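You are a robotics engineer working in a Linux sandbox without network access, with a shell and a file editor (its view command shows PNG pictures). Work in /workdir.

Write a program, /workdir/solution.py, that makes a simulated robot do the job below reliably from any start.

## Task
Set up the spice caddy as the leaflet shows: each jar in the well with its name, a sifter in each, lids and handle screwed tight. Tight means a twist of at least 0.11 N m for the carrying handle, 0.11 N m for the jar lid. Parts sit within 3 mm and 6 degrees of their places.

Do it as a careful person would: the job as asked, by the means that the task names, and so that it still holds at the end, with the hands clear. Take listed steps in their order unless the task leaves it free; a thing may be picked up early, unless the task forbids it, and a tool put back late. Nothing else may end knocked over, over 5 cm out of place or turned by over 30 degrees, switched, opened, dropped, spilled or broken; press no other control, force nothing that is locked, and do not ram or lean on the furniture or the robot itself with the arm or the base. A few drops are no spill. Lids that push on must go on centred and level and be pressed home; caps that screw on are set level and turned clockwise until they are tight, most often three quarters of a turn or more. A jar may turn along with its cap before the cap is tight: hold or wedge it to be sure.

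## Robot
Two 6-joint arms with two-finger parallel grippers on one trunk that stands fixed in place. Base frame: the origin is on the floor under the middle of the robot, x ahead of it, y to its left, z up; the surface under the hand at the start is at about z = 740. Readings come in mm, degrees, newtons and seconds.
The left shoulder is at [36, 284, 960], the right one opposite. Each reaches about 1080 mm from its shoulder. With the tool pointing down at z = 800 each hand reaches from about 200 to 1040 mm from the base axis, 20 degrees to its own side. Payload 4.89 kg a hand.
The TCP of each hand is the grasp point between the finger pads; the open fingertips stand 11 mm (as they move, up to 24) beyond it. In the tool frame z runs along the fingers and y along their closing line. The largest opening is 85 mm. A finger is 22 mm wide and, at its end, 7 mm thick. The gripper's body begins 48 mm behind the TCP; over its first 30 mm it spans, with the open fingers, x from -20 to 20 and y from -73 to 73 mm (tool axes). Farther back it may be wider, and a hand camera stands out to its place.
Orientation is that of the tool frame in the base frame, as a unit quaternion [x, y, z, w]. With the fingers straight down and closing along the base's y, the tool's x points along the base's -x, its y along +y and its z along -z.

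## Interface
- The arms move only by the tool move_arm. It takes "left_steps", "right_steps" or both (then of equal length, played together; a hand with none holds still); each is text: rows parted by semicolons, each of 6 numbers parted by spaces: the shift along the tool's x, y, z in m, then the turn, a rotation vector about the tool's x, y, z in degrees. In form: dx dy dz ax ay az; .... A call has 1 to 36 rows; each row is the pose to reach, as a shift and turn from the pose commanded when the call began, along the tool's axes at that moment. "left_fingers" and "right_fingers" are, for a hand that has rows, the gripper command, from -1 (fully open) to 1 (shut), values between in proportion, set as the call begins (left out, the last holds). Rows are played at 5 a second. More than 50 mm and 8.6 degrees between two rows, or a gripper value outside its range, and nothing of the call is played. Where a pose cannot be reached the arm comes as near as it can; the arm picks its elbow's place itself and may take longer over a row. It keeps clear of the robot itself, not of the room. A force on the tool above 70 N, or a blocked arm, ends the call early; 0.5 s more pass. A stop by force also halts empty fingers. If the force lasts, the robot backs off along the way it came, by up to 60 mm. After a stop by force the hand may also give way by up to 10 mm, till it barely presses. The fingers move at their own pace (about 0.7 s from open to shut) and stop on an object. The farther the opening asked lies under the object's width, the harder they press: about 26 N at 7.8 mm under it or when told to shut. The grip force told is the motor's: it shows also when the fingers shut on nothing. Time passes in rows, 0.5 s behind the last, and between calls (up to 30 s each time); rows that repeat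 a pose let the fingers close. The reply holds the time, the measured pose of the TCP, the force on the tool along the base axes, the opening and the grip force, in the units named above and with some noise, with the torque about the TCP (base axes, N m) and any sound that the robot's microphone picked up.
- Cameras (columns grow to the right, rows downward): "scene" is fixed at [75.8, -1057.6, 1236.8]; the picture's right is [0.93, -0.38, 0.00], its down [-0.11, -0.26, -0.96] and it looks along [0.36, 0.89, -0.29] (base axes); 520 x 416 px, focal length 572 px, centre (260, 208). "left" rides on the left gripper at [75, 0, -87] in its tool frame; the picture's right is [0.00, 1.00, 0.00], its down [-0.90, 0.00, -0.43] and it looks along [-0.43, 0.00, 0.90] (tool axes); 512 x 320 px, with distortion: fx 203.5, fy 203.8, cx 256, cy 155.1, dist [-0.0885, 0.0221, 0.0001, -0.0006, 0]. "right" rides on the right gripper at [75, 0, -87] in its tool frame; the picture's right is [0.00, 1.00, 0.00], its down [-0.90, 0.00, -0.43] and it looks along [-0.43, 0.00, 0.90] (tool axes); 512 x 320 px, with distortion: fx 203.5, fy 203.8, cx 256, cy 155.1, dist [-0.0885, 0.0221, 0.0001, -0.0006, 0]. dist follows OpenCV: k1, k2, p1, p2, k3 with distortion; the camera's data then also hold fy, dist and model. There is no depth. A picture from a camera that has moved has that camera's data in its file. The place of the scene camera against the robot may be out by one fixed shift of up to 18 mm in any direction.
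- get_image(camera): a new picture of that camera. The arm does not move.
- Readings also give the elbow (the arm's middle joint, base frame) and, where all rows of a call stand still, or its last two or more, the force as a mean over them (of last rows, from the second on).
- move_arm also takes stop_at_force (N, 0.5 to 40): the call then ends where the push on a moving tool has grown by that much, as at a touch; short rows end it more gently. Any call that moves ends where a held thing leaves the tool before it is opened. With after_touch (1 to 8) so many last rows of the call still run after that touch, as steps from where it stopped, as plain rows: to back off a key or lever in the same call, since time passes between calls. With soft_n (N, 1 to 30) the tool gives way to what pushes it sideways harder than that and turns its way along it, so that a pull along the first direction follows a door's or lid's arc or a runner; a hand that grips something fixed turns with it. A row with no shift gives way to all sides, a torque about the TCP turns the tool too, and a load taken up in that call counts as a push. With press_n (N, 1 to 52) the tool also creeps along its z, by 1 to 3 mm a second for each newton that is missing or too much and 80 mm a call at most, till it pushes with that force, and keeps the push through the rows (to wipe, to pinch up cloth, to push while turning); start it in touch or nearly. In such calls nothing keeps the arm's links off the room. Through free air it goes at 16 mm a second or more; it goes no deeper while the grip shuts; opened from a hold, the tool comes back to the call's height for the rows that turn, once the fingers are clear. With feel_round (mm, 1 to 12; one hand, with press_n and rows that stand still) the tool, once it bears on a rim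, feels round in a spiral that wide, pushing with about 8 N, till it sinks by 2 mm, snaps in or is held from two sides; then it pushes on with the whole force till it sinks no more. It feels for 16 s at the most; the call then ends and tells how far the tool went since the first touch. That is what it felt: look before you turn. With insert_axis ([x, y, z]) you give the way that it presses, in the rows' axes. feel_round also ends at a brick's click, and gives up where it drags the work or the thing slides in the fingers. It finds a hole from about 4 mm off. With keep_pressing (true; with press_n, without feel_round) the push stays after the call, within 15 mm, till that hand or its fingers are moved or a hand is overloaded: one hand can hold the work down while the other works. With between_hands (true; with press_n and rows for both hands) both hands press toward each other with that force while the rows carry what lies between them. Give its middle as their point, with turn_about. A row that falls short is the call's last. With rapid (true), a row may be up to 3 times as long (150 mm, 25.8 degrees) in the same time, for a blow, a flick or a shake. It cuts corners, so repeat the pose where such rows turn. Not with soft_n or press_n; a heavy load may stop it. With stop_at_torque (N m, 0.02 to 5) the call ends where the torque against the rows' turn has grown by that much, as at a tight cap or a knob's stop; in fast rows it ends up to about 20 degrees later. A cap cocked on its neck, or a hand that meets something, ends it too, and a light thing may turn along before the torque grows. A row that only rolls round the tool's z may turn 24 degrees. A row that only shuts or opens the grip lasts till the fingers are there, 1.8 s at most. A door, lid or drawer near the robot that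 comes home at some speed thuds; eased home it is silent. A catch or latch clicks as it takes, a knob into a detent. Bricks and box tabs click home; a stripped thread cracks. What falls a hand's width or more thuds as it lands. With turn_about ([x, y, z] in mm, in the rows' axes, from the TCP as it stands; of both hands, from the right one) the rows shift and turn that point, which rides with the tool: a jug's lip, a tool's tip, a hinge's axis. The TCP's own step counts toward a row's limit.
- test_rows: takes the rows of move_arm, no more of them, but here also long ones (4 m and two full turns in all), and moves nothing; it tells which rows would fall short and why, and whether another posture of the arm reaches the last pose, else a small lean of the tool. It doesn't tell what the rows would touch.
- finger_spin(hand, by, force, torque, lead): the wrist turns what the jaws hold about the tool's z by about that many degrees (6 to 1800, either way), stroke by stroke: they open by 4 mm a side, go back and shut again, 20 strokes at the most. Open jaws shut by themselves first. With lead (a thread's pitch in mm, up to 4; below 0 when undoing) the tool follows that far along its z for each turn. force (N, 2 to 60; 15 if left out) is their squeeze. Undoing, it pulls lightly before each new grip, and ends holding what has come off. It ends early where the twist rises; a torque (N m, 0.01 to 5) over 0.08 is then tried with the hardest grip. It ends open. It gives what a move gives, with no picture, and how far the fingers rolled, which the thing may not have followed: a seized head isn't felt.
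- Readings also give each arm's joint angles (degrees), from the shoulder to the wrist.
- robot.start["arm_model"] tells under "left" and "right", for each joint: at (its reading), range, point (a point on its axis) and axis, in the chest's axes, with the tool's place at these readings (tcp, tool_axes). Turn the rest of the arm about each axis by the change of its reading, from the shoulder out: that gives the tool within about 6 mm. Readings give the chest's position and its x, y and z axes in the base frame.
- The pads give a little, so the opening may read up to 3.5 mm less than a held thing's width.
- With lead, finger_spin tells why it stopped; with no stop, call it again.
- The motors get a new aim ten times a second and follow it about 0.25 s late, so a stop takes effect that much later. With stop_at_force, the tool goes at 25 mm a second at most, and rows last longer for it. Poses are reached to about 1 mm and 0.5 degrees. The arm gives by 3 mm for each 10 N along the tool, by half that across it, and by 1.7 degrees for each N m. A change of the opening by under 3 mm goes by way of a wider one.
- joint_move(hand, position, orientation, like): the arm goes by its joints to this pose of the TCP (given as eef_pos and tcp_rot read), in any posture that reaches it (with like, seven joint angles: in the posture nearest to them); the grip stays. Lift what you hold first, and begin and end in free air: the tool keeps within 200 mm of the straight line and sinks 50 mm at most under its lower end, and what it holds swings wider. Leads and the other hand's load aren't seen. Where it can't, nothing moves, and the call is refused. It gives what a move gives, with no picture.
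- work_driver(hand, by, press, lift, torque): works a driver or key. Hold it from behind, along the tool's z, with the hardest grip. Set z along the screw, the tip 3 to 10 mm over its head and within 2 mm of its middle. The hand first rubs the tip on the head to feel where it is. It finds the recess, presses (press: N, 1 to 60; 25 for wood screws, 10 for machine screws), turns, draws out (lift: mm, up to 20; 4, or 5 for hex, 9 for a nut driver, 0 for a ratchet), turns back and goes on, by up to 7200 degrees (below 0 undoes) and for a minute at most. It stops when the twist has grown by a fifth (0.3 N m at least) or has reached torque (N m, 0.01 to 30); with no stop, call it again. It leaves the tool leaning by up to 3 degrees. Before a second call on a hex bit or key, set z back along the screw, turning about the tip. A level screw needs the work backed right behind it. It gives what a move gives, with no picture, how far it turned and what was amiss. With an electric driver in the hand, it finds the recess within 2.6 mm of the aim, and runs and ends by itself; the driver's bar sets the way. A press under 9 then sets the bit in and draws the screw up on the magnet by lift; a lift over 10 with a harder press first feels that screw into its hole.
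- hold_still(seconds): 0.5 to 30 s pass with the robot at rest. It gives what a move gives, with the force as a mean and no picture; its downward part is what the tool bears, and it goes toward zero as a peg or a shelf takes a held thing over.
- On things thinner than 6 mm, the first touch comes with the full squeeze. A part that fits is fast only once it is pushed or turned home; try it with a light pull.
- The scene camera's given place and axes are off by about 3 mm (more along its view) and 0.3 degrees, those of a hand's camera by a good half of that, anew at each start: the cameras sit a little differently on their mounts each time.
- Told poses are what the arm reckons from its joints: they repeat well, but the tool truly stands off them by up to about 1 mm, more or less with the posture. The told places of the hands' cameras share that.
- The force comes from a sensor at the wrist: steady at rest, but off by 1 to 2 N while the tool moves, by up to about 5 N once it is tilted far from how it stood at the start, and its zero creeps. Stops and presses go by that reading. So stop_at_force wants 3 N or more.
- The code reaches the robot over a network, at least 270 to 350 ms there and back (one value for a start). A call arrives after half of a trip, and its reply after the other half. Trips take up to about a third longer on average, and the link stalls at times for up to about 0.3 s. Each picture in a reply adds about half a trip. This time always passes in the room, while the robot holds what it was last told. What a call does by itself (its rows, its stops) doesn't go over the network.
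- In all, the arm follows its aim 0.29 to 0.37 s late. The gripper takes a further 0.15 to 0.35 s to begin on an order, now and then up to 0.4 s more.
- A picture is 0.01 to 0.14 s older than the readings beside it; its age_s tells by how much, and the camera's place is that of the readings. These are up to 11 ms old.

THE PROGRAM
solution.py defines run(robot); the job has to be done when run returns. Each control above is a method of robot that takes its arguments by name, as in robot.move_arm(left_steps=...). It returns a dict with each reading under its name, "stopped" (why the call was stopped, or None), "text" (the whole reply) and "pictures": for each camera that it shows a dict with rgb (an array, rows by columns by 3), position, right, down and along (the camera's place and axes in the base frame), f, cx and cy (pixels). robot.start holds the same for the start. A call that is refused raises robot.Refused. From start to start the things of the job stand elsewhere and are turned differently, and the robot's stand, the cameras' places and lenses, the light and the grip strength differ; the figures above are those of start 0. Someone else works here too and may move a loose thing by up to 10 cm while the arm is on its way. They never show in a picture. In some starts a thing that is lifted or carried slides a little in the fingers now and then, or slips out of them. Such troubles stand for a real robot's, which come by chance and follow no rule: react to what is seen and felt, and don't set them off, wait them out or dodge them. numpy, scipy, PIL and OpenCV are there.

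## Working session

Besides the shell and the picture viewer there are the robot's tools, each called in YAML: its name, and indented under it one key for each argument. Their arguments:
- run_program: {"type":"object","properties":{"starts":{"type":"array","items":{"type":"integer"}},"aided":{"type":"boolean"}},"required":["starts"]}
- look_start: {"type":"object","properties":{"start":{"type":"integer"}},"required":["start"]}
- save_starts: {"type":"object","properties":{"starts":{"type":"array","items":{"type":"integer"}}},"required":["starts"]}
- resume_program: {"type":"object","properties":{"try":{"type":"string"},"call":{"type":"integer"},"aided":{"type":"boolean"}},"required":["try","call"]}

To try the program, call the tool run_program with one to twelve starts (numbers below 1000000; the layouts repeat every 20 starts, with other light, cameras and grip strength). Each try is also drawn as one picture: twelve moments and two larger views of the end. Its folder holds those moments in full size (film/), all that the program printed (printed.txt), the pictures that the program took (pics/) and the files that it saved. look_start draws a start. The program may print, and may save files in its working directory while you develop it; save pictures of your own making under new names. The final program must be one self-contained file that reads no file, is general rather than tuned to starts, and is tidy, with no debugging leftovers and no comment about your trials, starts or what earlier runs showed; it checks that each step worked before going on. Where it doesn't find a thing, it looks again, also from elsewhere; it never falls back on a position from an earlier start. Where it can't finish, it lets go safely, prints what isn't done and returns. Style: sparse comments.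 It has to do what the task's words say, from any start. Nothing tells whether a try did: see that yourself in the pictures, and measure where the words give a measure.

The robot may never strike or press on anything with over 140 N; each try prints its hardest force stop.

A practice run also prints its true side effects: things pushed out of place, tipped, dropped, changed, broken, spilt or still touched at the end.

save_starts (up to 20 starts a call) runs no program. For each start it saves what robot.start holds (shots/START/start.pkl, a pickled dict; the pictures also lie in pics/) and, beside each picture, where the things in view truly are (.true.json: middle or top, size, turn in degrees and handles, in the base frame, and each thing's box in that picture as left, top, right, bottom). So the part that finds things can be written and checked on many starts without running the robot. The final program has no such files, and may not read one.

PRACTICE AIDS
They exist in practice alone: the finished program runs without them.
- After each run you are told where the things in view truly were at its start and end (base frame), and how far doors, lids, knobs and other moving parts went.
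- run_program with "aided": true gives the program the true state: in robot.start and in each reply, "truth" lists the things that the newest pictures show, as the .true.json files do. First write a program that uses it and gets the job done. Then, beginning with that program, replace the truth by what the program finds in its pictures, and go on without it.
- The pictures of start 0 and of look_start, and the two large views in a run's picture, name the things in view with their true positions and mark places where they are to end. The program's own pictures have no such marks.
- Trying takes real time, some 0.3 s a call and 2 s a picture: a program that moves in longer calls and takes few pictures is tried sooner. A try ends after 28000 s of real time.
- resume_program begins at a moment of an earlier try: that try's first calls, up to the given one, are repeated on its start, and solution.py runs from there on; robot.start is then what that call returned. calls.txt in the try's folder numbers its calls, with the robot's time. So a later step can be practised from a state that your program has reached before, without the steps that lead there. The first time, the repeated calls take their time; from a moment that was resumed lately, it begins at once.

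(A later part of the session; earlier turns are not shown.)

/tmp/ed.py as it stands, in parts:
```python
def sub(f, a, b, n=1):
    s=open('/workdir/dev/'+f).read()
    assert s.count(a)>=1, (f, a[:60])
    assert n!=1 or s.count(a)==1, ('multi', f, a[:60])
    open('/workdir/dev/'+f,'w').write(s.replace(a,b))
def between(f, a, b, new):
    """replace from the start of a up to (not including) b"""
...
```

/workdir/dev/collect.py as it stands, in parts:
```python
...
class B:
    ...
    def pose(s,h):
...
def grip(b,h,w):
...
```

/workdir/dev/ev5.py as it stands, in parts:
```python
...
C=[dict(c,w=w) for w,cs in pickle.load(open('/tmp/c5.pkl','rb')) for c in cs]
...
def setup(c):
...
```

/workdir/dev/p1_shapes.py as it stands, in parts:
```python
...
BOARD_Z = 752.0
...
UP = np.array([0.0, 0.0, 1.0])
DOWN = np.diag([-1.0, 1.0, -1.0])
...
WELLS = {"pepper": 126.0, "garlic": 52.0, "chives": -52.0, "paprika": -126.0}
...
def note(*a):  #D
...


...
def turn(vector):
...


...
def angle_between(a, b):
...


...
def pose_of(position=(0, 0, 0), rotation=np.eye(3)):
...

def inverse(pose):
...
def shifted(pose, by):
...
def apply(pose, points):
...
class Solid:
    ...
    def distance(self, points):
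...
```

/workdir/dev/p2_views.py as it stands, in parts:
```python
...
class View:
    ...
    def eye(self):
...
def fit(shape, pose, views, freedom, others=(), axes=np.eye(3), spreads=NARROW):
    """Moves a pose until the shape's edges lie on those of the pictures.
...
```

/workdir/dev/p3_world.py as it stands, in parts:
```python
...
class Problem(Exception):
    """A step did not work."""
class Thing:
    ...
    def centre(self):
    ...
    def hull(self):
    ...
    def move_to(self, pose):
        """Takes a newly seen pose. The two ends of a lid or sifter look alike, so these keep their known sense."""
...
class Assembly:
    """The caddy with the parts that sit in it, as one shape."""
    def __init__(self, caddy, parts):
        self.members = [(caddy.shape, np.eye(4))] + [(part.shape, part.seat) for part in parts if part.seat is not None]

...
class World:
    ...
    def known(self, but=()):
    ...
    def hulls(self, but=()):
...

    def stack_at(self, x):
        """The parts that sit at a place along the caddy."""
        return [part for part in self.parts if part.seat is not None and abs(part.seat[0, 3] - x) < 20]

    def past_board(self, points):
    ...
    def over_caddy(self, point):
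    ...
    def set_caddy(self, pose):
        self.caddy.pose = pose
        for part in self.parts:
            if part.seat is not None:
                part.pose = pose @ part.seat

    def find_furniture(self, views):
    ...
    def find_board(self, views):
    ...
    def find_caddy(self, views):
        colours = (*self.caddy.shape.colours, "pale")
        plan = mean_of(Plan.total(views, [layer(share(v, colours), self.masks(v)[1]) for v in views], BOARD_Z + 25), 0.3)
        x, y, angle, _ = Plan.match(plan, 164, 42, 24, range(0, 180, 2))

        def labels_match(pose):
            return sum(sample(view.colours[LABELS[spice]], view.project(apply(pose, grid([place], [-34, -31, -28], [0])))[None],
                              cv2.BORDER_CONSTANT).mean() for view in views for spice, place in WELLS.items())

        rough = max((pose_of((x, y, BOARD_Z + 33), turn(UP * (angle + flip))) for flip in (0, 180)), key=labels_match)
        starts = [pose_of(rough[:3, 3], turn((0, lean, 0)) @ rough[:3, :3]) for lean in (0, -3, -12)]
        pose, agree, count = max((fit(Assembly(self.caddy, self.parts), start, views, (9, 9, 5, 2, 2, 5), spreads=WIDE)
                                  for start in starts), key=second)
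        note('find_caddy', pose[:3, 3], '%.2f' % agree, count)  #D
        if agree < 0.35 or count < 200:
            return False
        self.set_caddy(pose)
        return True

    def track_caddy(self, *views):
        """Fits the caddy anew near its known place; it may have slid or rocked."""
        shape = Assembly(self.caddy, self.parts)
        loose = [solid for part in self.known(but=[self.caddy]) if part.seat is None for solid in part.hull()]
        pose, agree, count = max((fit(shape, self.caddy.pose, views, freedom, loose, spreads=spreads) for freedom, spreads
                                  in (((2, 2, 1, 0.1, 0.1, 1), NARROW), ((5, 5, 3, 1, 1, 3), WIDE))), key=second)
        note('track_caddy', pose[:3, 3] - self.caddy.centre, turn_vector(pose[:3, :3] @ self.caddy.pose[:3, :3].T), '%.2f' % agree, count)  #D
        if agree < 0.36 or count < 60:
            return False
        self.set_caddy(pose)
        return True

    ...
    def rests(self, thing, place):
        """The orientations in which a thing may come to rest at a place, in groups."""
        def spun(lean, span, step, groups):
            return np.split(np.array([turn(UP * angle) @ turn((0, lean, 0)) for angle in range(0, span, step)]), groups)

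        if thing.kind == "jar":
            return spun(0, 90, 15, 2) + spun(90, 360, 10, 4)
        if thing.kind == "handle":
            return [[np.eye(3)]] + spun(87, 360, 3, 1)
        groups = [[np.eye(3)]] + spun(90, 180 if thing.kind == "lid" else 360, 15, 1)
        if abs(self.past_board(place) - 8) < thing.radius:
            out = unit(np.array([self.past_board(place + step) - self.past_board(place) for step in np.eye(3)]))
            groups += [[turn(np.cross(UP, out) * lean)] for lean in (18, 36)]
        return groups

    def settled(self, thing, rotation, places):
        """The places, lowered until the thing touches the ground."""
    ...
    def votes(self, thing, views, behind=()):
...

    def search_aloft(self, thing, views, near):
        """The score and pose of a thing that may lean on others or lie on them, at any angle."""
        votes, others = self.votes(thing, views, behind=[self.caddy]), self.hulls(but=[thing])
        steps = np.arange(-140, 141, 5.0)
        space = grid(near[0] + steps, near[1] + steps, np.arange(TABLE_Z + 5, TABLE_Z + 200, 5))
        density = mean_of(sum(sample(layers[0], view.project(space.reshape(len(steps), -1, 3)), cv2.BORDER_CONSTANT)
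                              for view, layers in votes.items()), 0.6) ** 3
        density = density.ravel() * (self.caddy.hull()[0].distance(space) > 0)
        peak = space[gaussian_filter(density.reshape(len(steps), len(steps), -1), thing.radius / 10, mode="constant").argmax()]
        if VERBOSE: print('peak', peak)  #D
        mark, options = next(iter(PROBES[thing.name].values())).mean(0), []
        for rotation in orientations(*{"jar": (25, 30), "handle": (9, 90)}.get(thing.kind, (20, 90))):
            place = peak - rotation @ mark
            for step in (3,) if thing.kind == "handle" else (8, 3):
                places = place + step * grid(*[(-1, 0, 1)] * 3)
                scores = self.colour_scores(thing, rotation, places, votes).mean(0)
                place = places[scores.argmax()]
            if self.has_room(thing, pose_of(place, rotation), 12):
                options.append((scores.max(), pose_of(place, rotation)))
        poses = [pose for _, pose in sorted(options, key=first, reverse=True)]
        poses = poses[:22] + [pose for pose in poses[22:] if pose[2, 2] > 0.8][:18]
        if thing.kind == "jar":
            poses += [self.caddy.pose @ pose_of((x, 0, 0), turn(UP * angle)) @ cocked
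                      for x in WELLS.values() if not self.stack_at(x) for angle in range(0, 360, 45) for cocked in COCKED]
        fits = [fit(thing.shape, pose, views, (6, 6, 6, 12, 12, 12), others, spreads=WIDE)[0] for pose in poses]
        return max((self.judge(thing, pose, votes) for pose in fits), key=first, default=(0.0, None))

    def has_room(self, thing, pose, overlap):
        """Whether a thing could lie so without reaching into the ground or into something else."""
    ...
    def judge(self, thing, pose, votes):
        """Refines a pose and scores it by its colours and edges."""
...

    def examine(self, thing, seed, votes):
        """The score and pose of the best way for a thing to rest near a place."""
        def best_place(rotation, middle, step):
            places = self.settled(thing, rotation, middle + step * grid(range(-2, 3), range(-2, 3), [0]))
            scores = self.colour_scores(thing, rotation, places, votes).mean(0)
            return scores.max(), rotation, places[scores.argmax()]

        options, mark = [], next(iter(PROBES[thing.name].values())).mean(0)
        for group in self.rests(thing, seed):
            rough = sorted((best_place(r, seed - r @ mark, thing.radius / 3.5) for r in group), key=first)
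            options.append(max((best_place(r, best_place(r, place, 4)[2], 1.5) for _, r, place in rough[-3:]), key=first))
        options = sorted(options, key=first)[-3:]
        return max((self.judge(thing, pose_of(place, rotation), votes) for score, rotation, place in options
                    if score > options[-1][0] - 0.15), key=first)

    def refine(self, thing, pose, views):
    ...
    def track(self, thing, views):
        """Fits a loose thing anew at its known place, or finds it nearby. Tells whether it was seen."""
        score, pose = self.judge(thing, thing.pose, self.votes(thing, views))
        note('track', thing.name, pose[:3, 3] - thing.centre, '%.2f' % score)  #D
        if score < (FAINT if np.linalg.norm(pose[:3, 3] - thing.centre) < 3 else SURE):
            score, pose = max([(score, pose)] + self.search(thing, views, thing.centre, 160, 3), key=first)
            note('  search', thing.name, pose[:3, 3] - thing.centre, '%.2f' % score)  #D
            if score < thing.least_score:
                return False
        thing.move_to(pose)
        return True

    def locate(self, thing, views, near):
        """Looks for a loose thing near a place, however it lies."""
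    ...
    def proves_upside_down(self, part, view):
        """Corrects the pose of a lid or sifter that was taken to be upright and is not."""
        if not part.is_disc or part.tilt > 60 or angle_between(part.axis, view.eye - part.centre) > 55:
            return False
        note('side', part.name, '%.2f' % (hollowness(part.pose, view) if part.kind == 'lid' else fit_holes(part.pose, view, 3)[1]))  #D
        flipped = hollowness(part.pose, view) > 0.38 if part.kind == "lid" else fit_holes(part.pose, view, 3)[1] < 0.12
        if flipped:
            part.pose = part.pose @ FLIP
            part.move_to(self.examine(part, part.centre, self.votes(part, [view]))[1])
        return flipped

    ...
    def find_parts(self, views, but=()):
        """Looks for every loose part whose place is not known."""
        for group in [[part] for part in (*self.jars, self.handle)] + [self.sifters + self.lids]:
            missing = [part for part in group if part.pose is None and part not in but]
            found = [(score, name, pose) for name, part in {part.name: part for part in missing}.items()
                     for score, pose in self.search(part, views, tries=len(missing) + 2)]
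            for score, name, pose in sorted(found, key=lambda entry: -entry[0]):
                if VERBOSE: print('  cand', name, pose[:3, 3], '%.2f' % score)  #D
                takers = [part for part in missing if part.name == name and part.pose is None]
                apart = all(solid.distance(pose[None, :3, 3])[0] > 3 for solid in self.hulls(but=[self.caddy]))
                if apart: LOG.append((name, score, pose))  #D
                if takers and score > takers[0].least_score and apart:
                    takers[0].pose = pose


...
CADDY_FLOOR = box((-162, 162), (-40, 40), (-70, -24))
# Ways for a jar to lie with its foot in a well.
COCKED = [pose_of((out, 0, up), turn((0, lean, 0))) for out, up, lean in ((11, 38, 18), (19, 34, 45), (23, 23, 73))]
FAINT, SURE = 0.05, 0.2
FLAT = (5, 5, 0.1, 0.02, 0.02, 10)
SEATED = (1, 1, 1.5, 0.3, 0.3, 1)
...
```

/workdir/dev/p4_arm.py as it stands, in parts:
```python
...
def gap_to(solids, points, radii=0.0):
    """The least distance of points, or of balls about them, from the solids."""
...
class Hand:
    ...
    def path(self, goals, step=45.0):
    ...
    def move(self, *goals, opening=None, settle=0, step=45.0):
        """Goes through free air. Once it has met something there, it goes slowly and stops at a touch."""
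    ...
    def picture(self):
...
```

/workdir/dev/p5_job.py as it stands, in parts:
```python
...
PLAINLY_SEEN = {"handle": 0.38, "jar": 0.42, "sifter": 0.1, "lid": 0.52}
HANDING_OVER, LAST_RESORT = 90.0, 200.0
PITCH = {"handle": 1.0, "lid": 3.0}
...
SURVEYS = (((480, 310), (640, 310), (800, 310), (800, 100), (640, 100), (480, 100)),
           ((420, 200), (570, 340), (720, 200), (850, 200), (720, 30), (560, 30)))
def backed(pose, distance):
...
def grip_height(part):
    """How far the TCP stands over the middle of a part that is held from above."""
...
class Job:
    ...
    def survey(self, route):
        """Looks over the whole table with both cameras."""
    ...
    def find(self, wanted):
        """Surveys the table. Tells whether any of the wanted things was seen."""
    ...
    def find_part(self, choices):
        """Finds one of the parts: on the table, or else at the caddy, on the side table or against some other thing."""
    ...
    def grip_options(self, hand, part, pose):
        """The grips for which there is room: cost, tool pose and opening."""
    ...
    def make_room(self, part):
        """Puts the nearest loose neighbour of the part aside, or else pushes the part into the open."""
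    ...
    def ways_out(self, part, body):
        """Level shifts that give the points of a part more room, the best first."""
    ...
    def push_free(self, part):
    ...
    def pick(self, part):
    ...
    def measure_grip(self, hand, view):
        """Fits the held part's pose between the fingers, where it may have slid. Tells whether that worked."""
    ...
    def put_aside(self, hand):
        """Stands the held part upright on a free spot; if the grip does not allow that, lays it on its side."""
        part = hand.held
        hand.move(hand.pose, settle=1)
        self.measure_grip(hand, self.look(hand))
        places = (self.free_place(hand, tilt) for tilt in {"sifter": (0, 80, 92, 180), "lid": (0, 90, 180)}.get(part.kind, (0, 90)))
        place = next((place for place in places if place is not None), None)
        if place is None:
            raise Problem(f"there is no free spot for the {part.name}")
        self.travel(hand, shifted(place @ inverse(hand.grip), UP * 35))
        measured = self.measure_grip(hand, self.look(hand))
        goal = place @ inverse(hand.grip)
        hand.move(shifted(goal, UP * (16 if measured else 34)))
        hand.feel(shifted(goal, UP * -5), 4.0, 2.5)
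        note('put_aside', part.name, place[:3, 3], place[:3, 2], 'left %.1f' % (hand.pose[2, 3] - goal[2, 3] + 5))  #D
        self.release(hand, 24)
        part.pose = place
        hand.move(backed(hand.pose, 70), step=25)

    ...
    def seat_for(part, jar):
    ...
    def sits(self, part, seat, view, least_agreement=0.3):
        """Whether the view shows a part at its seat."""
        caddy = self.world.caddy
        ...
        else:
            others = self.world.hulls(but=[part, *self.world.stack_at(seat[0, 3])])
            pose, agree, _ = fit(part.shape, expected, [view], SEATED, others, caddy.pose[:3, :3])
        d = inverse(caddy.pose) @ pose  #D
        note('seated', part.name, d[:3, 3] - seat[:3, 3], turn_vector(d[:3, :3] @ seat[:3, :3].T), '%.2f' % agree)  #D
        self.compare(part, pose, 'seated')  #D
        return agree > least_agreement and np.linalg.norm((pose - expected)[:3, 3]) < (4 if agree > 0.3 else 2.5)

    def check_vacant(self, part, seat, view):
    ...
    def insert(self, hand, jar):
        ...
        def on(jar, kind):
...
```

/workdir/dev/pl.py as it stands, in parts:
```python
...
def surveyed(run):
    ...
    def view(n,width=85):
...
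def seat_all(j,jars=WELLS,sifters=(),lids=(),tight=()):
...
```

View /tmp/a.png

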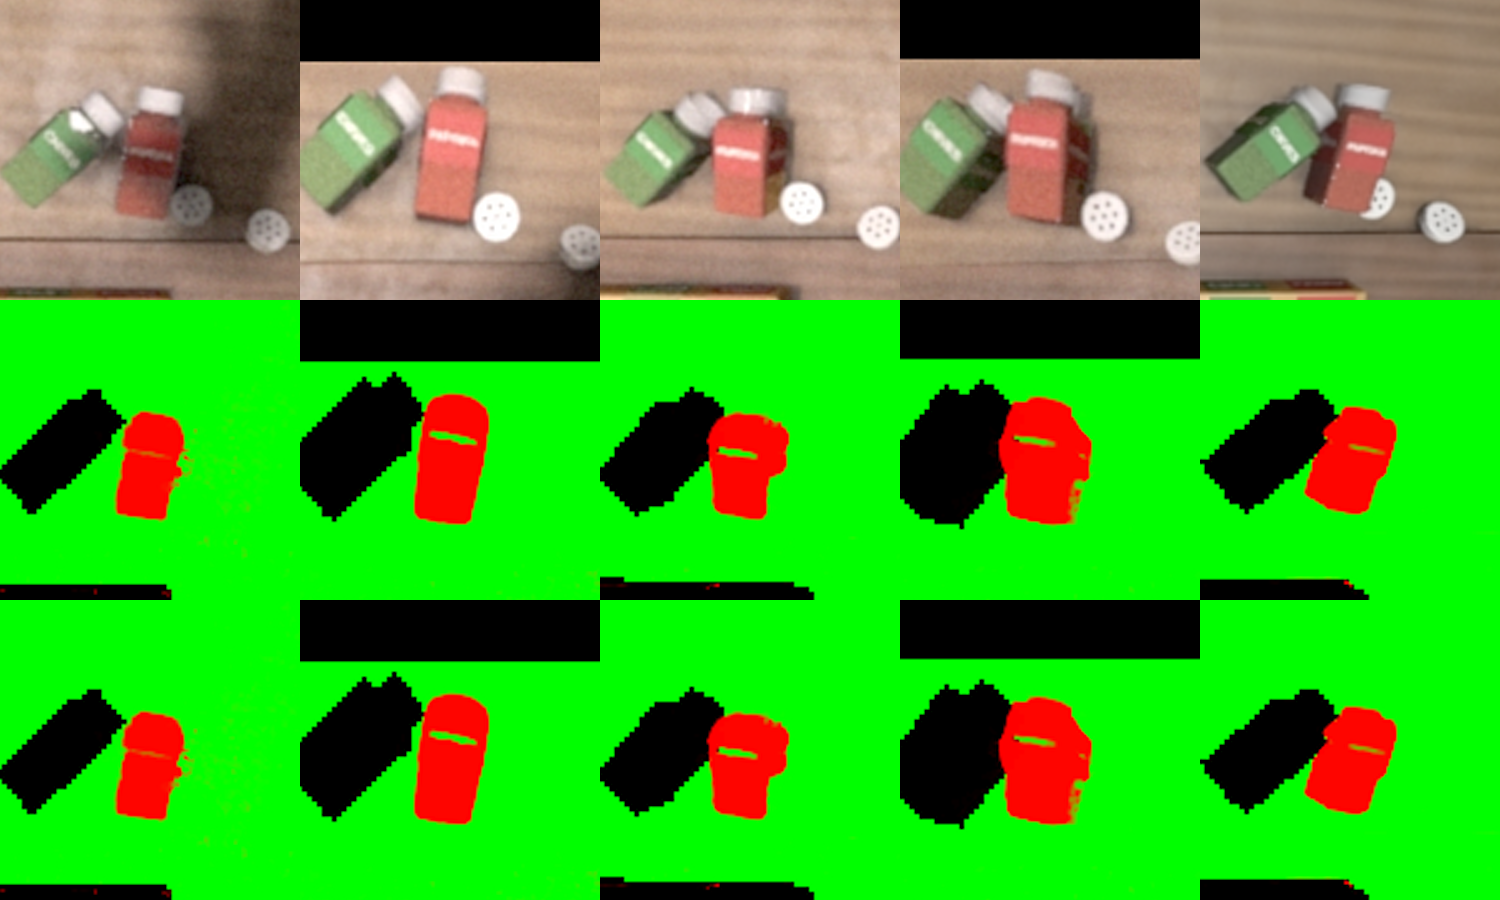

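```bash
cd /workdir/dev; cat ed.py; cat > /tmp/p.py <<'E'
import sys; sys.path.insert(0,'/workdir/dev')
from ed import *
W,J='p3_world.py','p5_job.py'
sub(W,'''        self.members = [(caddy.shape, np.eye(4))] + [(part.shape, part.seat) for part in parts if part.seat is not None]''','''        self.members = [(caddy.shape, np.eye(4))] + [(part.shape, part.seat) for part in parts]''')
sub(W,'''fit(Assembly(self.caddy, self.parts), start''','''fit(Assembly(self.caddy, self.seated()), start''')
sub(W,'''shape = Assembly(self.caddy, self.parts)''','''shape = Assembly(self.caddy, self.seated())''')
sub(W,'''    def stack_at(self, x):
        """The parts that sit at a place along the caddy."""
        return [part for part in self.parts if part.seat is not None and abs(part.seat[0, 3] - x) < 20]
''','''    def missing(self, but=()):
        return [part for part in self.parts if part.pose is None and part.seat is None and part not in but]

    def seated(self):
        """The parts in the caddy. A jar that is taken out takes its sifter and lid along, and these keep their seats."""
        empty = [WELLS[jar.spice] for jar in self.jars if jar.seat is None]
        return [part for part in self.parts if part.seat is not None and all(abs(part.seat[0, 3] - x) > 20 for x in empty)]

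    def stack_at(self, x):
        """The parts that sit at a place along the caddy."""
        return [part for part in self.seated() if abs(part.seat[0, 3] - x) < 20]
''')
sub(W,'''        self.caddy.pose = pose
        for part in self.parts:
            if part.seat is not None:
                part.pose = pose @ part.seat
''','''        self.caddy.pose, seated = pose, self.seated()
        for part in self.parts:
            if part.seat is not None:
                part.pose = pose @ part.seat if part in seated else None
''')
sub(W,'''missing = [part for part in group if part.pose is None and part not in but]''','''missing = [part for part in self.missing(but) if part in group]''')
sub(W,'spun(90, 360, 10, 4)','spun(90, 360, 10, 6)')
sub(W,'''        density = density.ravel() * (self.caddy.hull()[0].distance(space) > 0)
''','''        density = density.ravel() * np.all([solid.distance(space) > 0 for solid in others], 0)
''')
sub(W,'''        if thing.kind == "jar":
            poses += [self.caddy.pose @ pose_of((x, 0, 0), turn(UP * angle)) @ cocked
                      for x in WELLS.values() if not self.stack_at(x) for angle in range(0, 360, 45) for cocked in COCKED]
''','''        for x in WELLS.values():
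            if all(part.kind not in (thing.kind, "lid") for part in self.stack_at(x)):
                poses += [self.caddy.pose @ pose_of((x, 0, 0), turn(UP * angle)) @ pose_of((out, 0, up), turn((0, lean, 0)))
                          for angle in range(0, 360, 45) for out, up, lean in COCKED[thing.kind]]
''')
sub(W,'''# Ways for a jar to lie with its foot in a well.
COCKED = [pose_of((out, 0, up), turn((0, lean, 0))) for out, up, lean in ((11, 38, 18), (19, 34, 45), (23, 23, 73))]
''','''# Ways for a part to stick askew in a seat: how far out and up its middle is, and its lean.
COCKED = {"jar": ((11, 38, 18), (19, 34, 45), (23, 23, 73)), "sifter": ((3, 81, 22),), "lid": ((3, 85, 20),), "handle": ()}
''')
sub(W,'''    def examine(self, thing, seed, votes):''','''    def reconsider(self, thing, pose, votes):
        """Judges a pose, and for a lid or sifter on the table the other ways to lie flat or lean at that place."""
        found = [self.judge(thing, pose, votes)]
        place, sense = found[0][1][:3, 3], DOWN if pose[2, 2] < -0.5 else np.eye(3)
        if thing.is_disc and place[2] < BOARD_Z + 25:
            for rotation in (group[0] @ sense for group in self.rests(thing, place) if len(group) == 1):
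                score, other = self.judge(thing, pose_of(self.settled(thing, rotation, place[None])[0], rotation), votes)
                found.append((score - (0.12 if thing.kind == "sifter" else 0.05) / len(votes), other))
        return max(found, key=first)

    def examine(self, thing, seed, votes):''')
sub(W,'''            return scores.max(), rotation, places[scores.argmax()]
''','''            place = places[scores.argmax()]
            return scores.max() + 0.1 * self.has_room(thing, pose_of(place, rotation), 12), rotation, place
''')
sub(W,'''        options = sorted(options, key=first)[-3:]
        return max((self.judge(thing, pose_of(place, rotation), votes) for score, rotation, place in options
                    if score > options[-1][0] - 0.15), key=first)
''','''        options = sorted(options, key=first)[-6:]
        best = max((self.judge(thing, pose_of(place, rotation), votes) for score, rotation, place in options
                    if score > options[-1][0] - 0.15), key=first)
        return max(best, self.reconsider(thing, best[1], votes), key=first) if thing.is_disc and best[0] > FAINT else best
''')
sub(W,'''        score, pose = self.judge(thing, thing.pose, self.votes(thing, views))
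''','''        score, pose = self.reconsider(thing, thing.pose, self.votes(thing, views))
''')
sub(W,'''part.move_to(self.examine(part, part.centre, self.votes(part, [view]))[1])''','''part.move_to(self.reconsider(part, part.pose, self.votes(part, [view]))[1])''')
E
python3 /tmp/p.py; grep -n "def find(self" -A22 p5_job.py; grep -n "def grip_options" -A48 p5_job.py; grep -n "def measure_grip" -A32 p5_job.py
```

```text
def sub(f, a, b, n=1):
    s=open('/workdir/dev/'+f).read()
    assert s.count(a)>=1, (f, a[:60])
    assert n!=1 or s.count(a)==1, ('multi', f, a[:60])
    open('/workdir/dev/'+f,'w').write(s.replace(a,b))
def between(f, a, b, new):
    """replace from the start of a up to (not including) b"""
    s=open('/workdir/dev/'+f).read()
    assert s.count(a)==1, (f,a,s.count(a))
    i=s.index(a); j=s.index(b,i+1) if b else len(s)
    open('/workdir/dev/'+f,'w').write(s[:i]+new+s[j:])
155:    def find(self, wanted):
156-        """Surveys the table. Tells whether any of the wanted things was seen."""
157-        world = self.world
158-        for route in SURVEYS:
159-            views = self.survey(route)
160-            if world.limits is None:
161-                world.find_furniture(views)
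162-            world.find_board(views)
163-            for part in world.parts:
164-                if part.seat is None:
165-                    part.pose = None
166-            if world.find_caddy(views):
167-                world.find_parts(views, but=[hand.held for hand in self.hands])
168-                note('found', [(p.name, p.centre.round().astype(int).tolist(), round(p.tilt)) for p in world.known() if p.seat is None], 'missing', [p.name for p in world.parts if p.pose is None])  #D
169-                if any(thing.pose is not None for thing in wanted):
170-                    return True
171-        if world.caddy.pose is None:
172-            raise Problem("the caddy was not found")
173-        return False
174-
175-    def find_part(self, choices):
176-        """Finds one of the parts: on the table, or else at the caddy, on the side table or against some other thing."""
177-        if self.find(choices):
266:    def grip_options(self, hand, part, pose):
267-        """The grips for which there is room: cost, tool pose and opening."""
268-        width, surroundings, options = 2 * part.radius, self.surroundings(hand, but=[part]), []
269-        for goal, cost in self.grips(part, pose):
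270-            if options and cost > LAST_RESORT or not (hand.reaches(goal) and hand.reaches(backed(goal, 45))):
271-                continue
272-            cost += abs(hand.roll_of(goal)) / 25 + max(-hand.side * (pose[1, 3] - self.world.caddy.centre[1]), 0) / 8
273-            for spare in (26, 12):
274-                clear = self.clearance(hand, goal, (width, width + spare), surroundings)
275-                if clear > 1:
276-                    clear = min(clear, *(self.clearance(hand, backed(goal, d), [width + spare], surroundings) for d in (40, 80)))
277-                if clear > 1:
278-                    options.append((cost - 2 * min(clear, 18) - spare, goal, width + spare))
279-                if clear > 11:
280-                    break
281-        return options
282-
283-    def plan_pick(self, part):
284-        """The best hand, tool pose and opening for a part; after failures, others."""
285-        options = sorted(((cost + HANDING_OVER * (part.tilt < 60 and hand not in self.setters), goal, opening, hand)
286-                          for hand in self.hands for cost, goal, opening in self.grip_options(hand, part, part.pose)), key=first)
287-        skipped = 2 * max(part.failures - 1, 0) % max(len(options), 1)
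288-        for _, goal, opening, hand in (options[skipped:] + options[:skipped])[:40]:
289-            self.engage(hand)
290-            if self.can_get_to(hand, backed(goal, 50 + GRIP_DEPTH[part.kind]), goal, opening):
291-                note('plan_pick', part.name, hand.name, '%.0f' % _, opening, 'tilt %.0f' % part.tilt)  #D
292-                return hand, goal, opening
293-        if part is self.in_work:
294-            self.make_room(part)
295-        raise Problem(f"the {part.name} could not be reached")
296-
297-    def make_room(self, part):
298-        """Puts the nearest loose neighbour of the part aside, or else pushes the part into the open."""
299-        world, skin = self.world, apply(part.pose, part.shape.skin)
300-        neighbours = [(gap_to(other.hull(), skin), other) for other in world.known(but=[world.caddy, part]) if other.seat is None]
301-        gap, neighbour = min(neighbours, key=first, default=(np.inf, None))
302-        if gap < 55 and part.failures < 4:
303-            self.put_aside(self.pick(neighbour))
304-        elif part.failures and gap_to(world.hulls(but=[part]) + world.leaflet + world.walls[:2], skin) < 40:
305-            self.push_free(part)
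306-
307-    def ways_out(self, part, body):
308-        """Level shifts that give the points of a part more room, the best first."""
309-        world = self.world
310-        things, found = world.hulls(but=[part]) + world.leaflet + world.walls, []
311-        barriers = things + world.board.hull()
312-        for way in (heading(angle) * distance for angle in range(0, 360, 15) for distance in (45, 70)):
313-            room = gap_to(things, body + way)
314-            if room > gap_to(things, body) + 12 and all(
379:    def measure_grip(self, hand, view):
380-        """Fits the held part's pose between the fingers, where it may have slid. Tells whether that worked."""
381-        part, bare, expected, axes = hand.held, copy.copy(view), view.tool @ hand.grip, view.tool[:3, :3]
382-        bare.blockers = view.blockers[:-len(part.shape.hull)]
383-        from_above = angle_between(hand.grip[:3, 2], -UP) < 22
384-        if part.kind == "sifter" and from_above:
385-            found = [(*fit_holes(shifted(expected, -slide * UP), bare), slide) for slide in (0, 2, 4)]
386-            pose, darkness, _ = min(found, key=lambda each: np.linalg.norm((each[0] - expected)[:2, 3]) + 0.4 * each[2])
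387-            if darkness < 0.6:
388-                starts = [pose_of(expected[:3, 3], turn(axes[:, 1] * swing) @ expected[:3, :3]) for swing in range(-24, 25, 6)]
389-                pose, darkness = max((fit_holes(start, bare, 8) for start in starts), key=second)
390-            seen = darkness > 0.35
391-            results = [darkness]  #D
392-        else:
393-            kept = fit(part.shape, expected, [bare], (2, 0.2, 0.5, 0.2, 3 if part.top > 20 else 0.3, 0.2), axes=axes)
394-            starts = [shifted(view.tool @ pose_of(rotation=turn((0, swing, 0))) @ hand.grip, -slide * UP)
395-                      for slide in (-3, 0, 3, 6, 9) for swing in ((0,) if part.kind == "handle" else (0, -5, 5))]
396-            moved = max((fit(part.shape, start, [bare], (3, 0.2, 3, 0.2, 4, 0.2), axes=axes) for start in starts), key=second)
397-            pose, agree, _ = moved if moved[1] > kept[1] + 0.04 else kept
398-            seen = agree > 0.25
399-            results = [kept[1], moved[1]]  #D
400-            if part.kind == "handle" and from_above:
401-                pose, contrast = fit_collar(pose, bare)
402-                seen = seen and contrast > 0.1
403-                results.append(contrast)  #D
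404-        d = inverse(view.tool) @ pose  #D
405-        note('grip', part.name, d[:3, 3] - hand.grip[:3, 3], turn_vector(d[:3, :3] @ hand.grip[:3, :3].T), ['%.2f' % r for r in results])  #D
406-        self.compare(part, pose, 'held')  #D
407-        if seen:
408-            hand.grip = inverse(view.tool) @ pose
409-        return seen
410-
411-    # ------------------------------------------------------------ putting down
```

```bash
cd /workdir/dev; cat > /tmp/p.py <<'E'
import sys; sys.path.insert(0,'/workdir/dev')
from ed import *
W,J='p3_world.py','p5_job.py'
between(J,'    def find(self, wanted):','    def find_part(','''    def find(self, wanted):
        """Surveys the table, by a second route too if a part is missing. Tells whether any of the wanted things was seen."""
        world, held, caddy_seen = self.world, [hand.held for hand in self.hands], False
        for route in SURVEYS:
            views = self.survey(route)
            if world.limits is None:
                world.find_furniture(views)
            if not caddy_seen:
                world.find_board(views)
                for part in world.parts:
                    if part.seat is None:
                        part.pose = None
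                caddy_seen = world.find_caddy(views)
            if caddy_seen:
                world.find_parts(views, but=held)
                note('found', [(p.name, p.centre.round().astype(int).tolist(), round(p.tilt)) for p in world.known() if p.seat is None], 'missing', [p.name for p in world.missing()])  #D
                if not world.missing(but=held):
                    break
        if world.caddy.pose is None:
            raise Problem("the caddy was not found")
        return caddy_seen and any(thing.pose is not None for thing in wanted)

''')
sub(J,'''    def grip_options(self, hand, part, pose):
        """The grips for which there is room: cost, tool pose and opening."""
        width, surroundings, options = 2 * part.radius, self.surroundings(hand, but=[part]), []''','''    def grip_options(self, hand, part, pose, without=()):
        """The grips for which there is room: cost, tool pose and opening."""
        width, surroundings, options = 2 * part.radius, self.surroundings(hand, but=[part, *without]), []''')
between(J,'    def make_room(','    def ways_out(','''    def make_room(self, part):
        """Puts aside the jars that hem the part in, or its nearest loose neighbour, or else pushes it into the open."""
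        world, skin = self.world, apply(part.pose, part.shape.skin)
        neighbours = [(gap_to(other.hull(), skin), other) for other in world.known(but=[world.caddy, part]) if other.seat is None]
        gap, neighbour = min(neighbours, key=first, default=(np.inf, None))
        if (world.over_caddy(part.centre) or part.failures > 3) and (jars := self.jars_in_the_way(part, skin)):
            for jar in jars:
                jar.seat = None
                world.set_caddy(world.caddy.pose)
                self.put_aside(self.pick(jar))
            self.put_aside(self.pick(part))
        elif gap < 55 and part.failures < 4:
            self.put_aside(self.pick(neighbour))
        elif part.failures and gap_to(world.hulls(but=[part]) + world.leaflet + world.walls[:2], skin) < 40:
            self.push_free(part)

    def jars_in_the_way(self, part, skin):
        """The fewest seated jars without which the part could be gripped; if possible, none that it leans on."""
        world = self.world
        gaps = {jar: gap_to(jar.hull(), skin[skin[:, 2] > part.centre[2]]) for jar in world.jars if jar.seat is not None}
        close = sorted((jar for jar in gaps if gaps[jar] < 45), key=gaps.get, reverse=True)
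        for jars in [*zip(close), close]:
            stacks = [thing for jar in jars for thing in world.stack_at(jar.seat[0, 3])]
            if any(self.grip_options(hand, part, part.pose, stacks) for hand in self.hands):
                return jars
        return []

''')
sub(J,'''            starts = [shifted(view.tool @ pose_of(rotation=turn((0, swing, 0))) @ hand.grip, -slide * UP)
                      for slide in (-3, 0, 3, 6, 9) for swing in ((0,) if part.kind == "handle" else (0, -5, 5))]
            moved = max((fit(part.shape, start, [bare], (3, 0.2, 3, 0.2, 4, 0.2), axes=axes) for start in starts), key=second)
            pose, agree, _ = moved if moved[1] > kept[1] + 0.04 else kept
            seen = agree > 0.25
            results = [kept[1], moved[1]]  #D
''','''            results = [agree]  #D
            for swings, margin in [((0,), 0.04)] if part.kind == "handle" else SWINGS:
                starts = [shifted(view.tool @ pose_of(UP * 12, turn((0, swing, 0))) @ shifted(hand.grip, UP * -12), -slide * UP)
                          for slide in (-3, 0, 3, 6, 9) for swing in swings]
                moved = max((fit(part.shape, start, [bare], (3, 0.2, 3, 0.2, 4, 0.2), axes=axes) for start in starts), key=second)
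                results.append(moved[1])  #D
                if moved[1] > agree + margin:
                    pose, agree, _ = moved
            seen = agree > 0.25
''')
sub(J,'''            kept = fit(part.shape, expected, [bare], (2,''','''            pose, agree, _ = fit(part.shape, expected, [bare], (2,''')
sub(J,'''HANDING_OVER, LAST_RESORT =''','''# Angles by which a part may have swung in the fingers, and by how much better it then has to fit the picture.
SWINGS = (((0, -5, 5), 0.04), ((-28, -20, -12, 12, 20, 28), 0.13))
HANDING_OVER, LAST_RESORT =''')
sub(J,'''        part.pose = place
        hand.move(backed(hand.pose, 70), step=25)''','''        part.pose, part.failures = place, min(part.failures, 1)
        hand.move(backed(hand.pose, 70), step=25)''')
E
python3 /tmp/p.py; cat > /tmp/e7.py <<'E'
import sys; sys.path.insert(0,"/workdir/dev")
from ev5 import *
def one(c):
    j,w,part,v=setup(c)
    for p in w.parts:
        if p.pose is not None and np.linalg.norm((p.centre-c['c'])[:2])<20: p.pose=None
    seat=pose_of(c['c']+c['e'],turn(np.degrees(np.cross(UP,-v.tool[:3,2]))));others=w.hulls(but=[w.caddy])
    a=fit(part.shape,seat,[v],SEATED,others)[1]
    F=[fit(part.shape,seat@pose_of(rotation=turn(UP*an))@pose_of((3,0,7),turn((0,20,0))),[v],(2,2,2,5,5,5),others) for an in range(0,360,45)]
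    b=max(F,key=second)
    return c['i'],a,b[1],angle_between(b[0][:3,2],seat[:3,2])
if __name__=='__main__':
    RR=mp.Pool().map(one,[c for c in C if c['tag']=='seated' and c['kind']=='lid'],1)
    for i,a,b,t in sorted(RR,key=lambda r:r[1]-r[2])[:12]: c=C[i];print(i,c['run'],c['n'],'%.2f %.2f %.0f'%(a,b,t),c['tilt'],c['e'])
    print(len(RR),np.percentile([r[1] for r in RR],(0,2,5,25,50)))
E
time python3 /tmp/e7.py; grep -h "seated lid" ../runs/02[2-6]*/log.txt | grep -v TRUE | awk '{print $NF}' | sort -n | uniq -c | awk '{printf "%s:%s ",$2,$1}'
```

```text
1161 026_start1 57 0.34 0.76 21 19.0 [ 1.10 -2.20 -6.10]
1276 026_start18 63 0.36 0.78 18 18.0 [ 4.20  1.60 -4.90]
1274 026_start18 63 0.36 0.78 18 18.0 [ 4.00  1.00 -5.70]
1275 026_start18 63 0.36 0.76 19 18.0 [ 4.00  0.50 -4.70]
1174 026_start1 73 0.11 0.49 19 38.0 [10.90 -0.80 -7.40]
1162 026_start1 57 0.37 0.76 21 19.0 [ 1.40 -3.30 -5.70]
1163 026_start1 57 0.38 0.76 21 19.0 [ 1.20 -2.00 -5.50]
1173 026_start1 73 0.13 0.50 19 38.0 [10.60 -0.40 -7.60]
1175 026_start1 73 0.13 0.50 19 38.0 [10.70 -0.40 -7.30]
1218 026_start10 62 0.48 0.65 21 18.0 [ 3.20  0.90 -5.10]
1220 026_start10 62 0.60 0.69 15 18.0 [ 0.90  0.10 -8.10]
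1219 026_start10 62 0.57 0.64 21 18.0 [ 2.10  0.30 -5.70]
245 [0.11 0.36 0.61 0.72 0.76]
0.00:4 0.10:1 0.11:2 0.14:2 0.17:2 0.19:2 0.20:3 0.21:2 0.22:3 0.23:3 0.24:4 0.25:5 0.26:8 0.27:14 0.28:14 0.29:13 0.30:9 0.31:13 0.32:6 0.33:7 0.34:3 0.35:3 0.36:5 0.37:2 0.38:1 0.39:3 0.40:1 0.42:3 0.43:1 0.45:2 0.46:1 0.47:1 0.48:1 0.52:1 0.56:2 0.62:1 0.63:1 0.64:1 0.65:1 0.66:1 0.67:3 0.68:7 0.69:4 0.70:7 0.71:12 0.72:10 0.73:5 0.74:11 0.75:9 0.76:12 0.77:11 0.78:13 0.79:6 0.80:8 0.81:6 0.82:12 0.83:5 0.84:5 0.85:2 0.86:2 0.88:2 
real	0m20.848s
user	0m37.933s
sys	0m1.192s
```

```bash
cd /workdir/dev; sed -i 's/for i,a,b,t in sorted(RR,key=lambda r:r\[1\]-r\[2\])\[:12\]/for i,a,b,t in sorted([r for r in RR if C[r[0]]["tilt"]<9],key=lambda r:r[1]-r[2])[:8]+sorted([r for r in RR if C[r[0]]["tilt"]<9],key=lambda r:r[1])[:8]/' /tmp/e7.py; python3 /tmp/e7.py
```

```text
211 020_start19 88 0.67 0.72 20 4.0 [-0.50  0.20 -1.20]
1413 026_start5 88 0.68 0.73 20 0.0 [ 0.40  0.70 -0.20]
1399 026_start5 70 0.68 0.72 19 0.0 [-0.20  1.20  0.40]
1398 026_start5 70 0.69 0.71 19 0.0 [-0.60  1.50 -0.10]
1400 026_start5 70 0.69 0.71 19 0.0 [-0.60  1.30 -0.10]
574 022_start48 64 0.74 0.74 19 0.0 [ 0.90 -1.00  0.10]
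273 020_start2 97 0.77 0.77 21 3.0 [0.10 1.90 0.90]
448 022_start40 59 0.76 0.75 21 0.0 [-0.10 -1.60 -0.10]
1126 025_start7 174 0.61 0.53 10 3.0 [ 1.30 -0.60 -1.30]
1127 025_start7 174 0.61 0.55 19 3.0 [ 1.20 -0.80 -0.50]
1128 025_start7 174 0.62 0.54 20 3.0 [ 1.10 -0.30 -1.00]
1137 025_start7 200 0.63 0.56 20 3.0 [-0.80 -0.40 -0.90]
1122 025_start7 170 0.63 0.52 20 3.0 [ 2.00 -0.40  0.20]
1123 025_start7 170 0.63 0.52 20 3.0 [ 2.00 -0.40  0.20]
1124 025_start7 170 0.63 0.52 20 3.0 [ 2.00 -0.40  0.20]
1443 026_start7 116 0.64 0.58 20 3.0 [-0.50  1.00 -2.40]
245 [0.11 0.36 0.61 0.72 0.76]
```

```bash
cd /workdir/dev; cat > /tmp/p.py <<'E'
import sys; sys.path.insert(0,'/workdir/dev')
from ed import *
W,J='p3_world.py','p5_job.py'
sub(W,'''                poses += [self.caddy.pose @ pose_of((x, 0, 0), turn(UP * angle)) @ pose_of((out, 0, up), turn((0, lean, 0)))
                          for angle in range(0, 360, 45) for out, up, lean in COCKED[thing.kind]]
''','''                poses += self.cocked(thing, x)
''')
sub(W,'''    def search_aloft(self''','''    def cocked(self, thing, x):
        """Poses in which a thing may stick askew in a seat."""
        return [self.caddy.pose @ pose_of((x, 0, 0), turn(UP * angle)) @ pose_of((out, 0, up), turn((0, lean, 0)))
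                for angle in range(0, 360, 45) for out, up, lean in COCKED[thing.kind]]

    def search_aloft(self''')
sub(W,'# Ways for a part to stick askew in a seat: how far out and up its middle is, and its lean.','# How far out and up the middle of a cocked part is, and its lean.')
sub(J,'''            pose, agree, _ = fit(part.shape, expected, [view], SEATED, others, caddy.pose[:3, :3])
''','''            pose, agree, _ = fit(part.shape, expected, [view], SEATED, others, caddy.pose[:3, :3])
            if part.kind == "lid" and any(fit(part.shape, askew, [view], (2, 2, 2, 5, 5, 5), others)[1] > agree + 0.12
                                          for askew in self.world.cocked(part, seat[0, 3])):
                note('askew', '%.2f' % agree)  #D
                return False
''')
E
python3 /tmp/p.py; cat > /tmp/v.py <<'E'
import sys,time; sys.path.insert(0,'/workdir/dev')
from pl import *
t0=time.time();j,views,view=surveyed('028_start107');w=j.world;print(time.time()-t0,[(p.centre,round(p.tilt)) for p in w.lids+w.sifters])
seat_all(j,WELLS,WELLS,('pepper','garlic','chives'),('pepper','garlic','chives'))
lid=w.lids[3];lid.pose=None;h=j.hands[1]
for n in (428,447):
    h.held,h.grip=lid,inverse(pose_of(UP*grip_height(lid),DOWN));v=view(n,42);v.blockers+=lid.shape.hull;print(j.measure_grip(h,v),angle_between(h.grip[:3,2],-UP))
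h.held=None
v=view(539,56);w.track_caddy(v);print('sits',j.sits(lid,j.seat_for(lid,w.jars[3]),v))
V=[view(n) for n in (598,600,602)];print(w.track_caddy(*V));t0=time.time();w.locate(lid,V,np.array([631,121,875]));print(lid.centre,lid.axis,time.time()-t0,[len(j.grip_options(h,lid,lid.pose)) for h in j.hands])
j,views,view=surveyed('028_start109');w=j.world
seat_all(j,WELLS,('garlic','chives'));s=w.sifters[3];s.pose=w.sifters[2].pose=None
V=[view(n) for n in (268,270,272)];print(w.track_caddy(*V));w.locate(s,V,np.array([618,66,875]));print(s.centre,s.axis)
t0=time.time();print([x.name for x in j.jars_in_the_way(s,apply(s.pose,s.shape.skin))],time.time()-t0)
for jar in w.jars[:2]: print(jar.name,[[(round(c),g[:3,2]) for c,g,o in j.grip_options(h,s,s.pose,w.stack_at(jar.seat[0,3]))] for h in j.hands])
for jar in w.jars[:2]: print(jar.name,[[(round(c),g[:3,2]) for c,g,o in j.grip_options(h,jar,jar.pose,w.stack_at(jar.seat[0,3]))] for h in j.hands])
E
python3 /tmp/v.py
```

```text
27.569586277008057 [(array([ 710.08, -300.67,  757.78]), 19), (array([ 639.70, -250.26,  764.02]), 0), (array([ 767.10, -225.16,  763.97]), 0), (array([ 601.62, -174.10,  764.00]), 0), (array([677.54, 283.14, 759.00]), 0), (array([520.58, 232.90, 747.00]), 0), (array([534.13, 418.09, 753.55]), 27), (array([537.60, 308.06, 753.91]), 36)]
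True 1.0641627628566994
True 0.006736257300297827
sits True
True
[632.71 122.09 873.12] [-0.46 -0.09  0.88] 4.140145301818848 [52, 40]
True
[483.17 122.11 753.86] [-0.48  0.00  0.88]
[] 0.6987764835357666
pepper jar [[(-56, array([ 0.48, -0.00, -0.88])), (-53, array([ 0.48, -0.00, -0.88])), (-28, array([ 0.48, -0.00, -0.88])), (-13, array([ 0.48, -0.00, -0.88])), (-30, array([ 0.48, -0.00, -0.88])), (-15, array([ 0.48, -0.00, -0.88])), (-11, array([ 0.48, -0.00, -0.88])), (-3, array([ 0.48, -0.00, -0.88])), (-28, array([ 0.26, -0.00, -0.97])), (-29, array([ 0.26, -0.00, -0.97])), (-8, array([ 0.26, -0.00, -0.97])), (6, array([ 0.26, -0.00, -0.97])), (-14, array([-0.00,  0.00, -1.00])), (-6, array([-0.00,  0.00, -1.00])), (8, array([-0.00,  0.00, -1.00])), (-4, array([-0.00,  0.00, -1.00])), (10, array([-0.00,  0.00, -1.00])), (-13, array([-0.42,  0.00, -0.91])), (-14, array([-0.42,  0.00, -0.91])), (-12, array([-0.42,  0.00, -0.91])), (-61, array([ 0.48, -0.00, -0.88])), (-58, array([ 0.48, -0.00, -0.88])), (-56, array([ 0.48, -0.00, -0.88])), (-34, array([ 0.48, -0.00, -0.88])), (-18, array([ 0.48, -0.00, -0.88])), (-32, array([ 0.48, -0.00, -0.88])), (-17, array([ 0.48, -0.00, -0.88])), (-9, array([ 0.48, -0.00, -0.88])), (-1, array([ 0.48, -0.00, -0.88])), (-28, array([ 0.26, -0.00, -0.97])), (-29, array([ 0.26, -0.00, -0.97])), (-8, array([ 0.26, -0.00, -0.97])), (6, array([ 0.26, -0.00, -0.97])), (-20, array([-0.00,  0.00, -1.00])), (-11, array([-0.00,  0.00, -1.00])), (3, array([-0.00,  0.00, -1.00])), (-9, array([-0.00,  0.00, -1.00])), (5, array([-0.00,  0.00, -1.00])), (-27, array([-0.42,  0.00, -0.91])), (-28, array([-0.42,  0.00, -0.91])), (-30, array([-0.42,  0.00, -0.91]))], [(-38, array([ 0.48, -0.00, -0.88])), (-34, array([ 0.48, -0.00, -0.88])), (-33, array([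 0.48, -0.00, -0.88])), (-12, array([ 0.48, -0.00, -0.88])), (3, array([ 0.48, -0.00, -0.88])), (11, array([ 0.48, -0.00, -0.88])), (19, array([ 0.48, -0.00, -0.88])), (-10, array([ 0.26, -0.00, -0.97])), (-11, array([ 0.26, -0.00, -0.97])), (10, array([ 0.26, -0.00, -0.97])), (24, array([ 0.26, -0.00, -0.97])), (4, array([-0.00,  0.00, -1.00])), (12, array([-0.00,  0.00, -1.00])), (26, array([-0.00,  0.00, -1.00])), (14, array([-0.00,  0.00, -1.00])), (29, array([-0.00,  0.00, -1.00])), (5, array([-0.42,  0.00, -0.91])), (5, array([-0.42,  0.00, -0.91])), (6, array([-0.42,  0.00, -0.91])), (-41, array([ 0.48, -0.00, -0.88])), (-36, array([ 0.48, -0.00, -0.88])), (-38, array([ 0.48, -0.00, -0.88])), (-12, array([ 0.48, -0.00, -0.88])), (3, array([ 0.48, -0.00, -0.88])), (-16, array([ 0.48, -0.00, -0.88])), (0, array([ 0.48, -0.00, -0.88])), (8, array([ 0.48, -0.00, -0.88])), (15, array([ 0.48, -0.00, -0.88])), (-8, array([ 0.26, -0.00, -0.97])), (-9, array([ 0.26, -0.00, -0.97])), (12, array([ 0.26, -0.00, -0.97])), (26, array([ 0.26, -0.00, -0.97])), (0, array([-0.00,  0.00, -1.00])), (8, array([-0.00,  0.00, -1.00])), (22, array([-0.00,  0.00, -1.00])), (11, array([-0.00,  0.00, -1.00])), (25, array([-0.00,  0.00, -1.00])), (-8, array([-0.42,  0.00, -0.91])), (-8, array([-0.42,  0.00, -0.91])), (-10, array([-0.42,  0.00, -0.91]))]]
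garlic jar [[(-56, array([ 0.48, -0.00, -0.88])), (-53, array([ 0.48, -0.00, -0.88])), (-28, array([ 0.48, -0.00, -0.88])), (-13, array([ 0.48, -0.00, -0.88])), (-30, array([ 0.48, -0.00, -0.88])), (-15, array([ 0.48, -0.00, -0.88])), (-11, array([ 0.48, -0.00, -0.88])), (-3, array([ 0.48, -0.00, -0.88])), (-28, array([ 0.26, -0.00, -0.97])), (-29, array([ 0.26, -0.00, -0.97])), (-8, array([ 0.26, -0.00, -0.97])), (6, array([ 0.26, -0.00, -0.97])), (-61, array([ 0.48, -0.00, -0.88])), (-58, array([ 0.48, -0.00, -0.88])), (-56, array([ 0.48, -0.00, -0.88])), (-34, array([ 0.48, -0.00, -0.88])), (-18, array([ 0.48, -0.00, -0.88])), (-32, array([ 0.48, -0.00, -0.88])), (-17, array([ 0.48, -0.00, -0.88])), (-9, array([ 0.48, -0.00, -0.88])), (-1, array([ 0.48, -0.00, -0.88])), (-28, array([ 0.26, -0.00, -0.97])), (-29, array([ 0.26, -0.00, -0.97])), (-8, array([ 0.26, -0.00, -0.97])), (6, array([ 0.26, -0.00, -0.97])), (-20, array([-0.00,  0.00, -1.00])), (-11, array([-0.00,  0.00, -1.00])), (3, array([-0.00,  0.00, -1.00])), (-9, array([-0.00,  0.00, -1.00])), (5, array([-0.00,  0.00, -1.00]))], [(-38, array([ 0.48, -0.00, -0.88])), (-34, array([ 0.48, -0.00, -0.88])), (-33, array([ 0.48, -0.00, -0.88])), (-12, array([ 0.48, -0.00, -0.88])), (3, array([ 0.48, -0.00, -0.88])), (11, array([ 0.48, -0.00, -0.88])), (19, array([ 0.48, -0.00, -0.88])), (-10, array([ 0.26, -0.00, -0.97])), (-11, array([ 0.26, -0.00, -0.97])), (10, array([ 0.26, -0.00, -0.97])), (24, array([ 0.26, -0.00, -0.97])), (-41, array([ 0.48, -0.00, -0.88])), (-36, array([ 0.48, -0.00, -0.88])), (-38, array([ 0.48, -0.00, -0.88])), (-12, array([ 0.48, -0.00, -0.88])), (3, array([ 0.48, -0.00, -0.88])), (-16, array([ 0.48, -0.00, -0.88])), (0, array([ 0.48, -0.00, -0.88])), (8, array([ 0.48, -0.00, -0.88])),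 (15, array([ 0.48, -0.00, -0.88])), (-8, array([ 0.26, -0.00, -0.97])), (-9, array([ 0.26, -0.00, -0.97])), (12, array([ 0.26, -0.00, -0.97])), (26, array([ 0.26, -0.00, -0.97])), (0, array([-0.00,  0.00, -1.00])), (8, array([-0.00,  0.00, -1.00])), (22, array([-0.00,  0.00, -1.00])), (11, array([-0.00,  0.00, -1.00])), (25, array([-0.00,  0.00, -1.00]))]]
pepper jar [[(-42, array([-0.00,  0.00, -1.00])), (-28, array([-0.00,  0.00, -1.00])), (-26, array([-0.00,  0.00, -1.00])), (-22, array([-0.00,  0.00, -1.00])), (-59, array([-0.00,  0.00, -1.00])), (-31, array([-0.00,  0.00, -1.00])), (-27, array([-0.00,  0.00, -1.00]))], [(-28, array([-0.00,  0.00, -1.00])), (-14, array([-0.00,  0.00, -1.00])), (-11, array([-0.00,  0.00, -1.00])), (-6, array([-0.00,  0.00, -1.00])), (-41, array([-0.00,  0.00, -1.00])), (-15, array([-0.00,  0.00, -1.00])), (-11, array([-0.00,  0.00, -1.00]))]]
garlic jar [[(195, array([ 0.02, -0.42, -0.91])), (209, array([ 0.02, -0.42, -0.91]))], [(200, array([ 0.02, -0.42, -0.91])), (214, array([ 0.02, -0.42, -0.91]))]]
```

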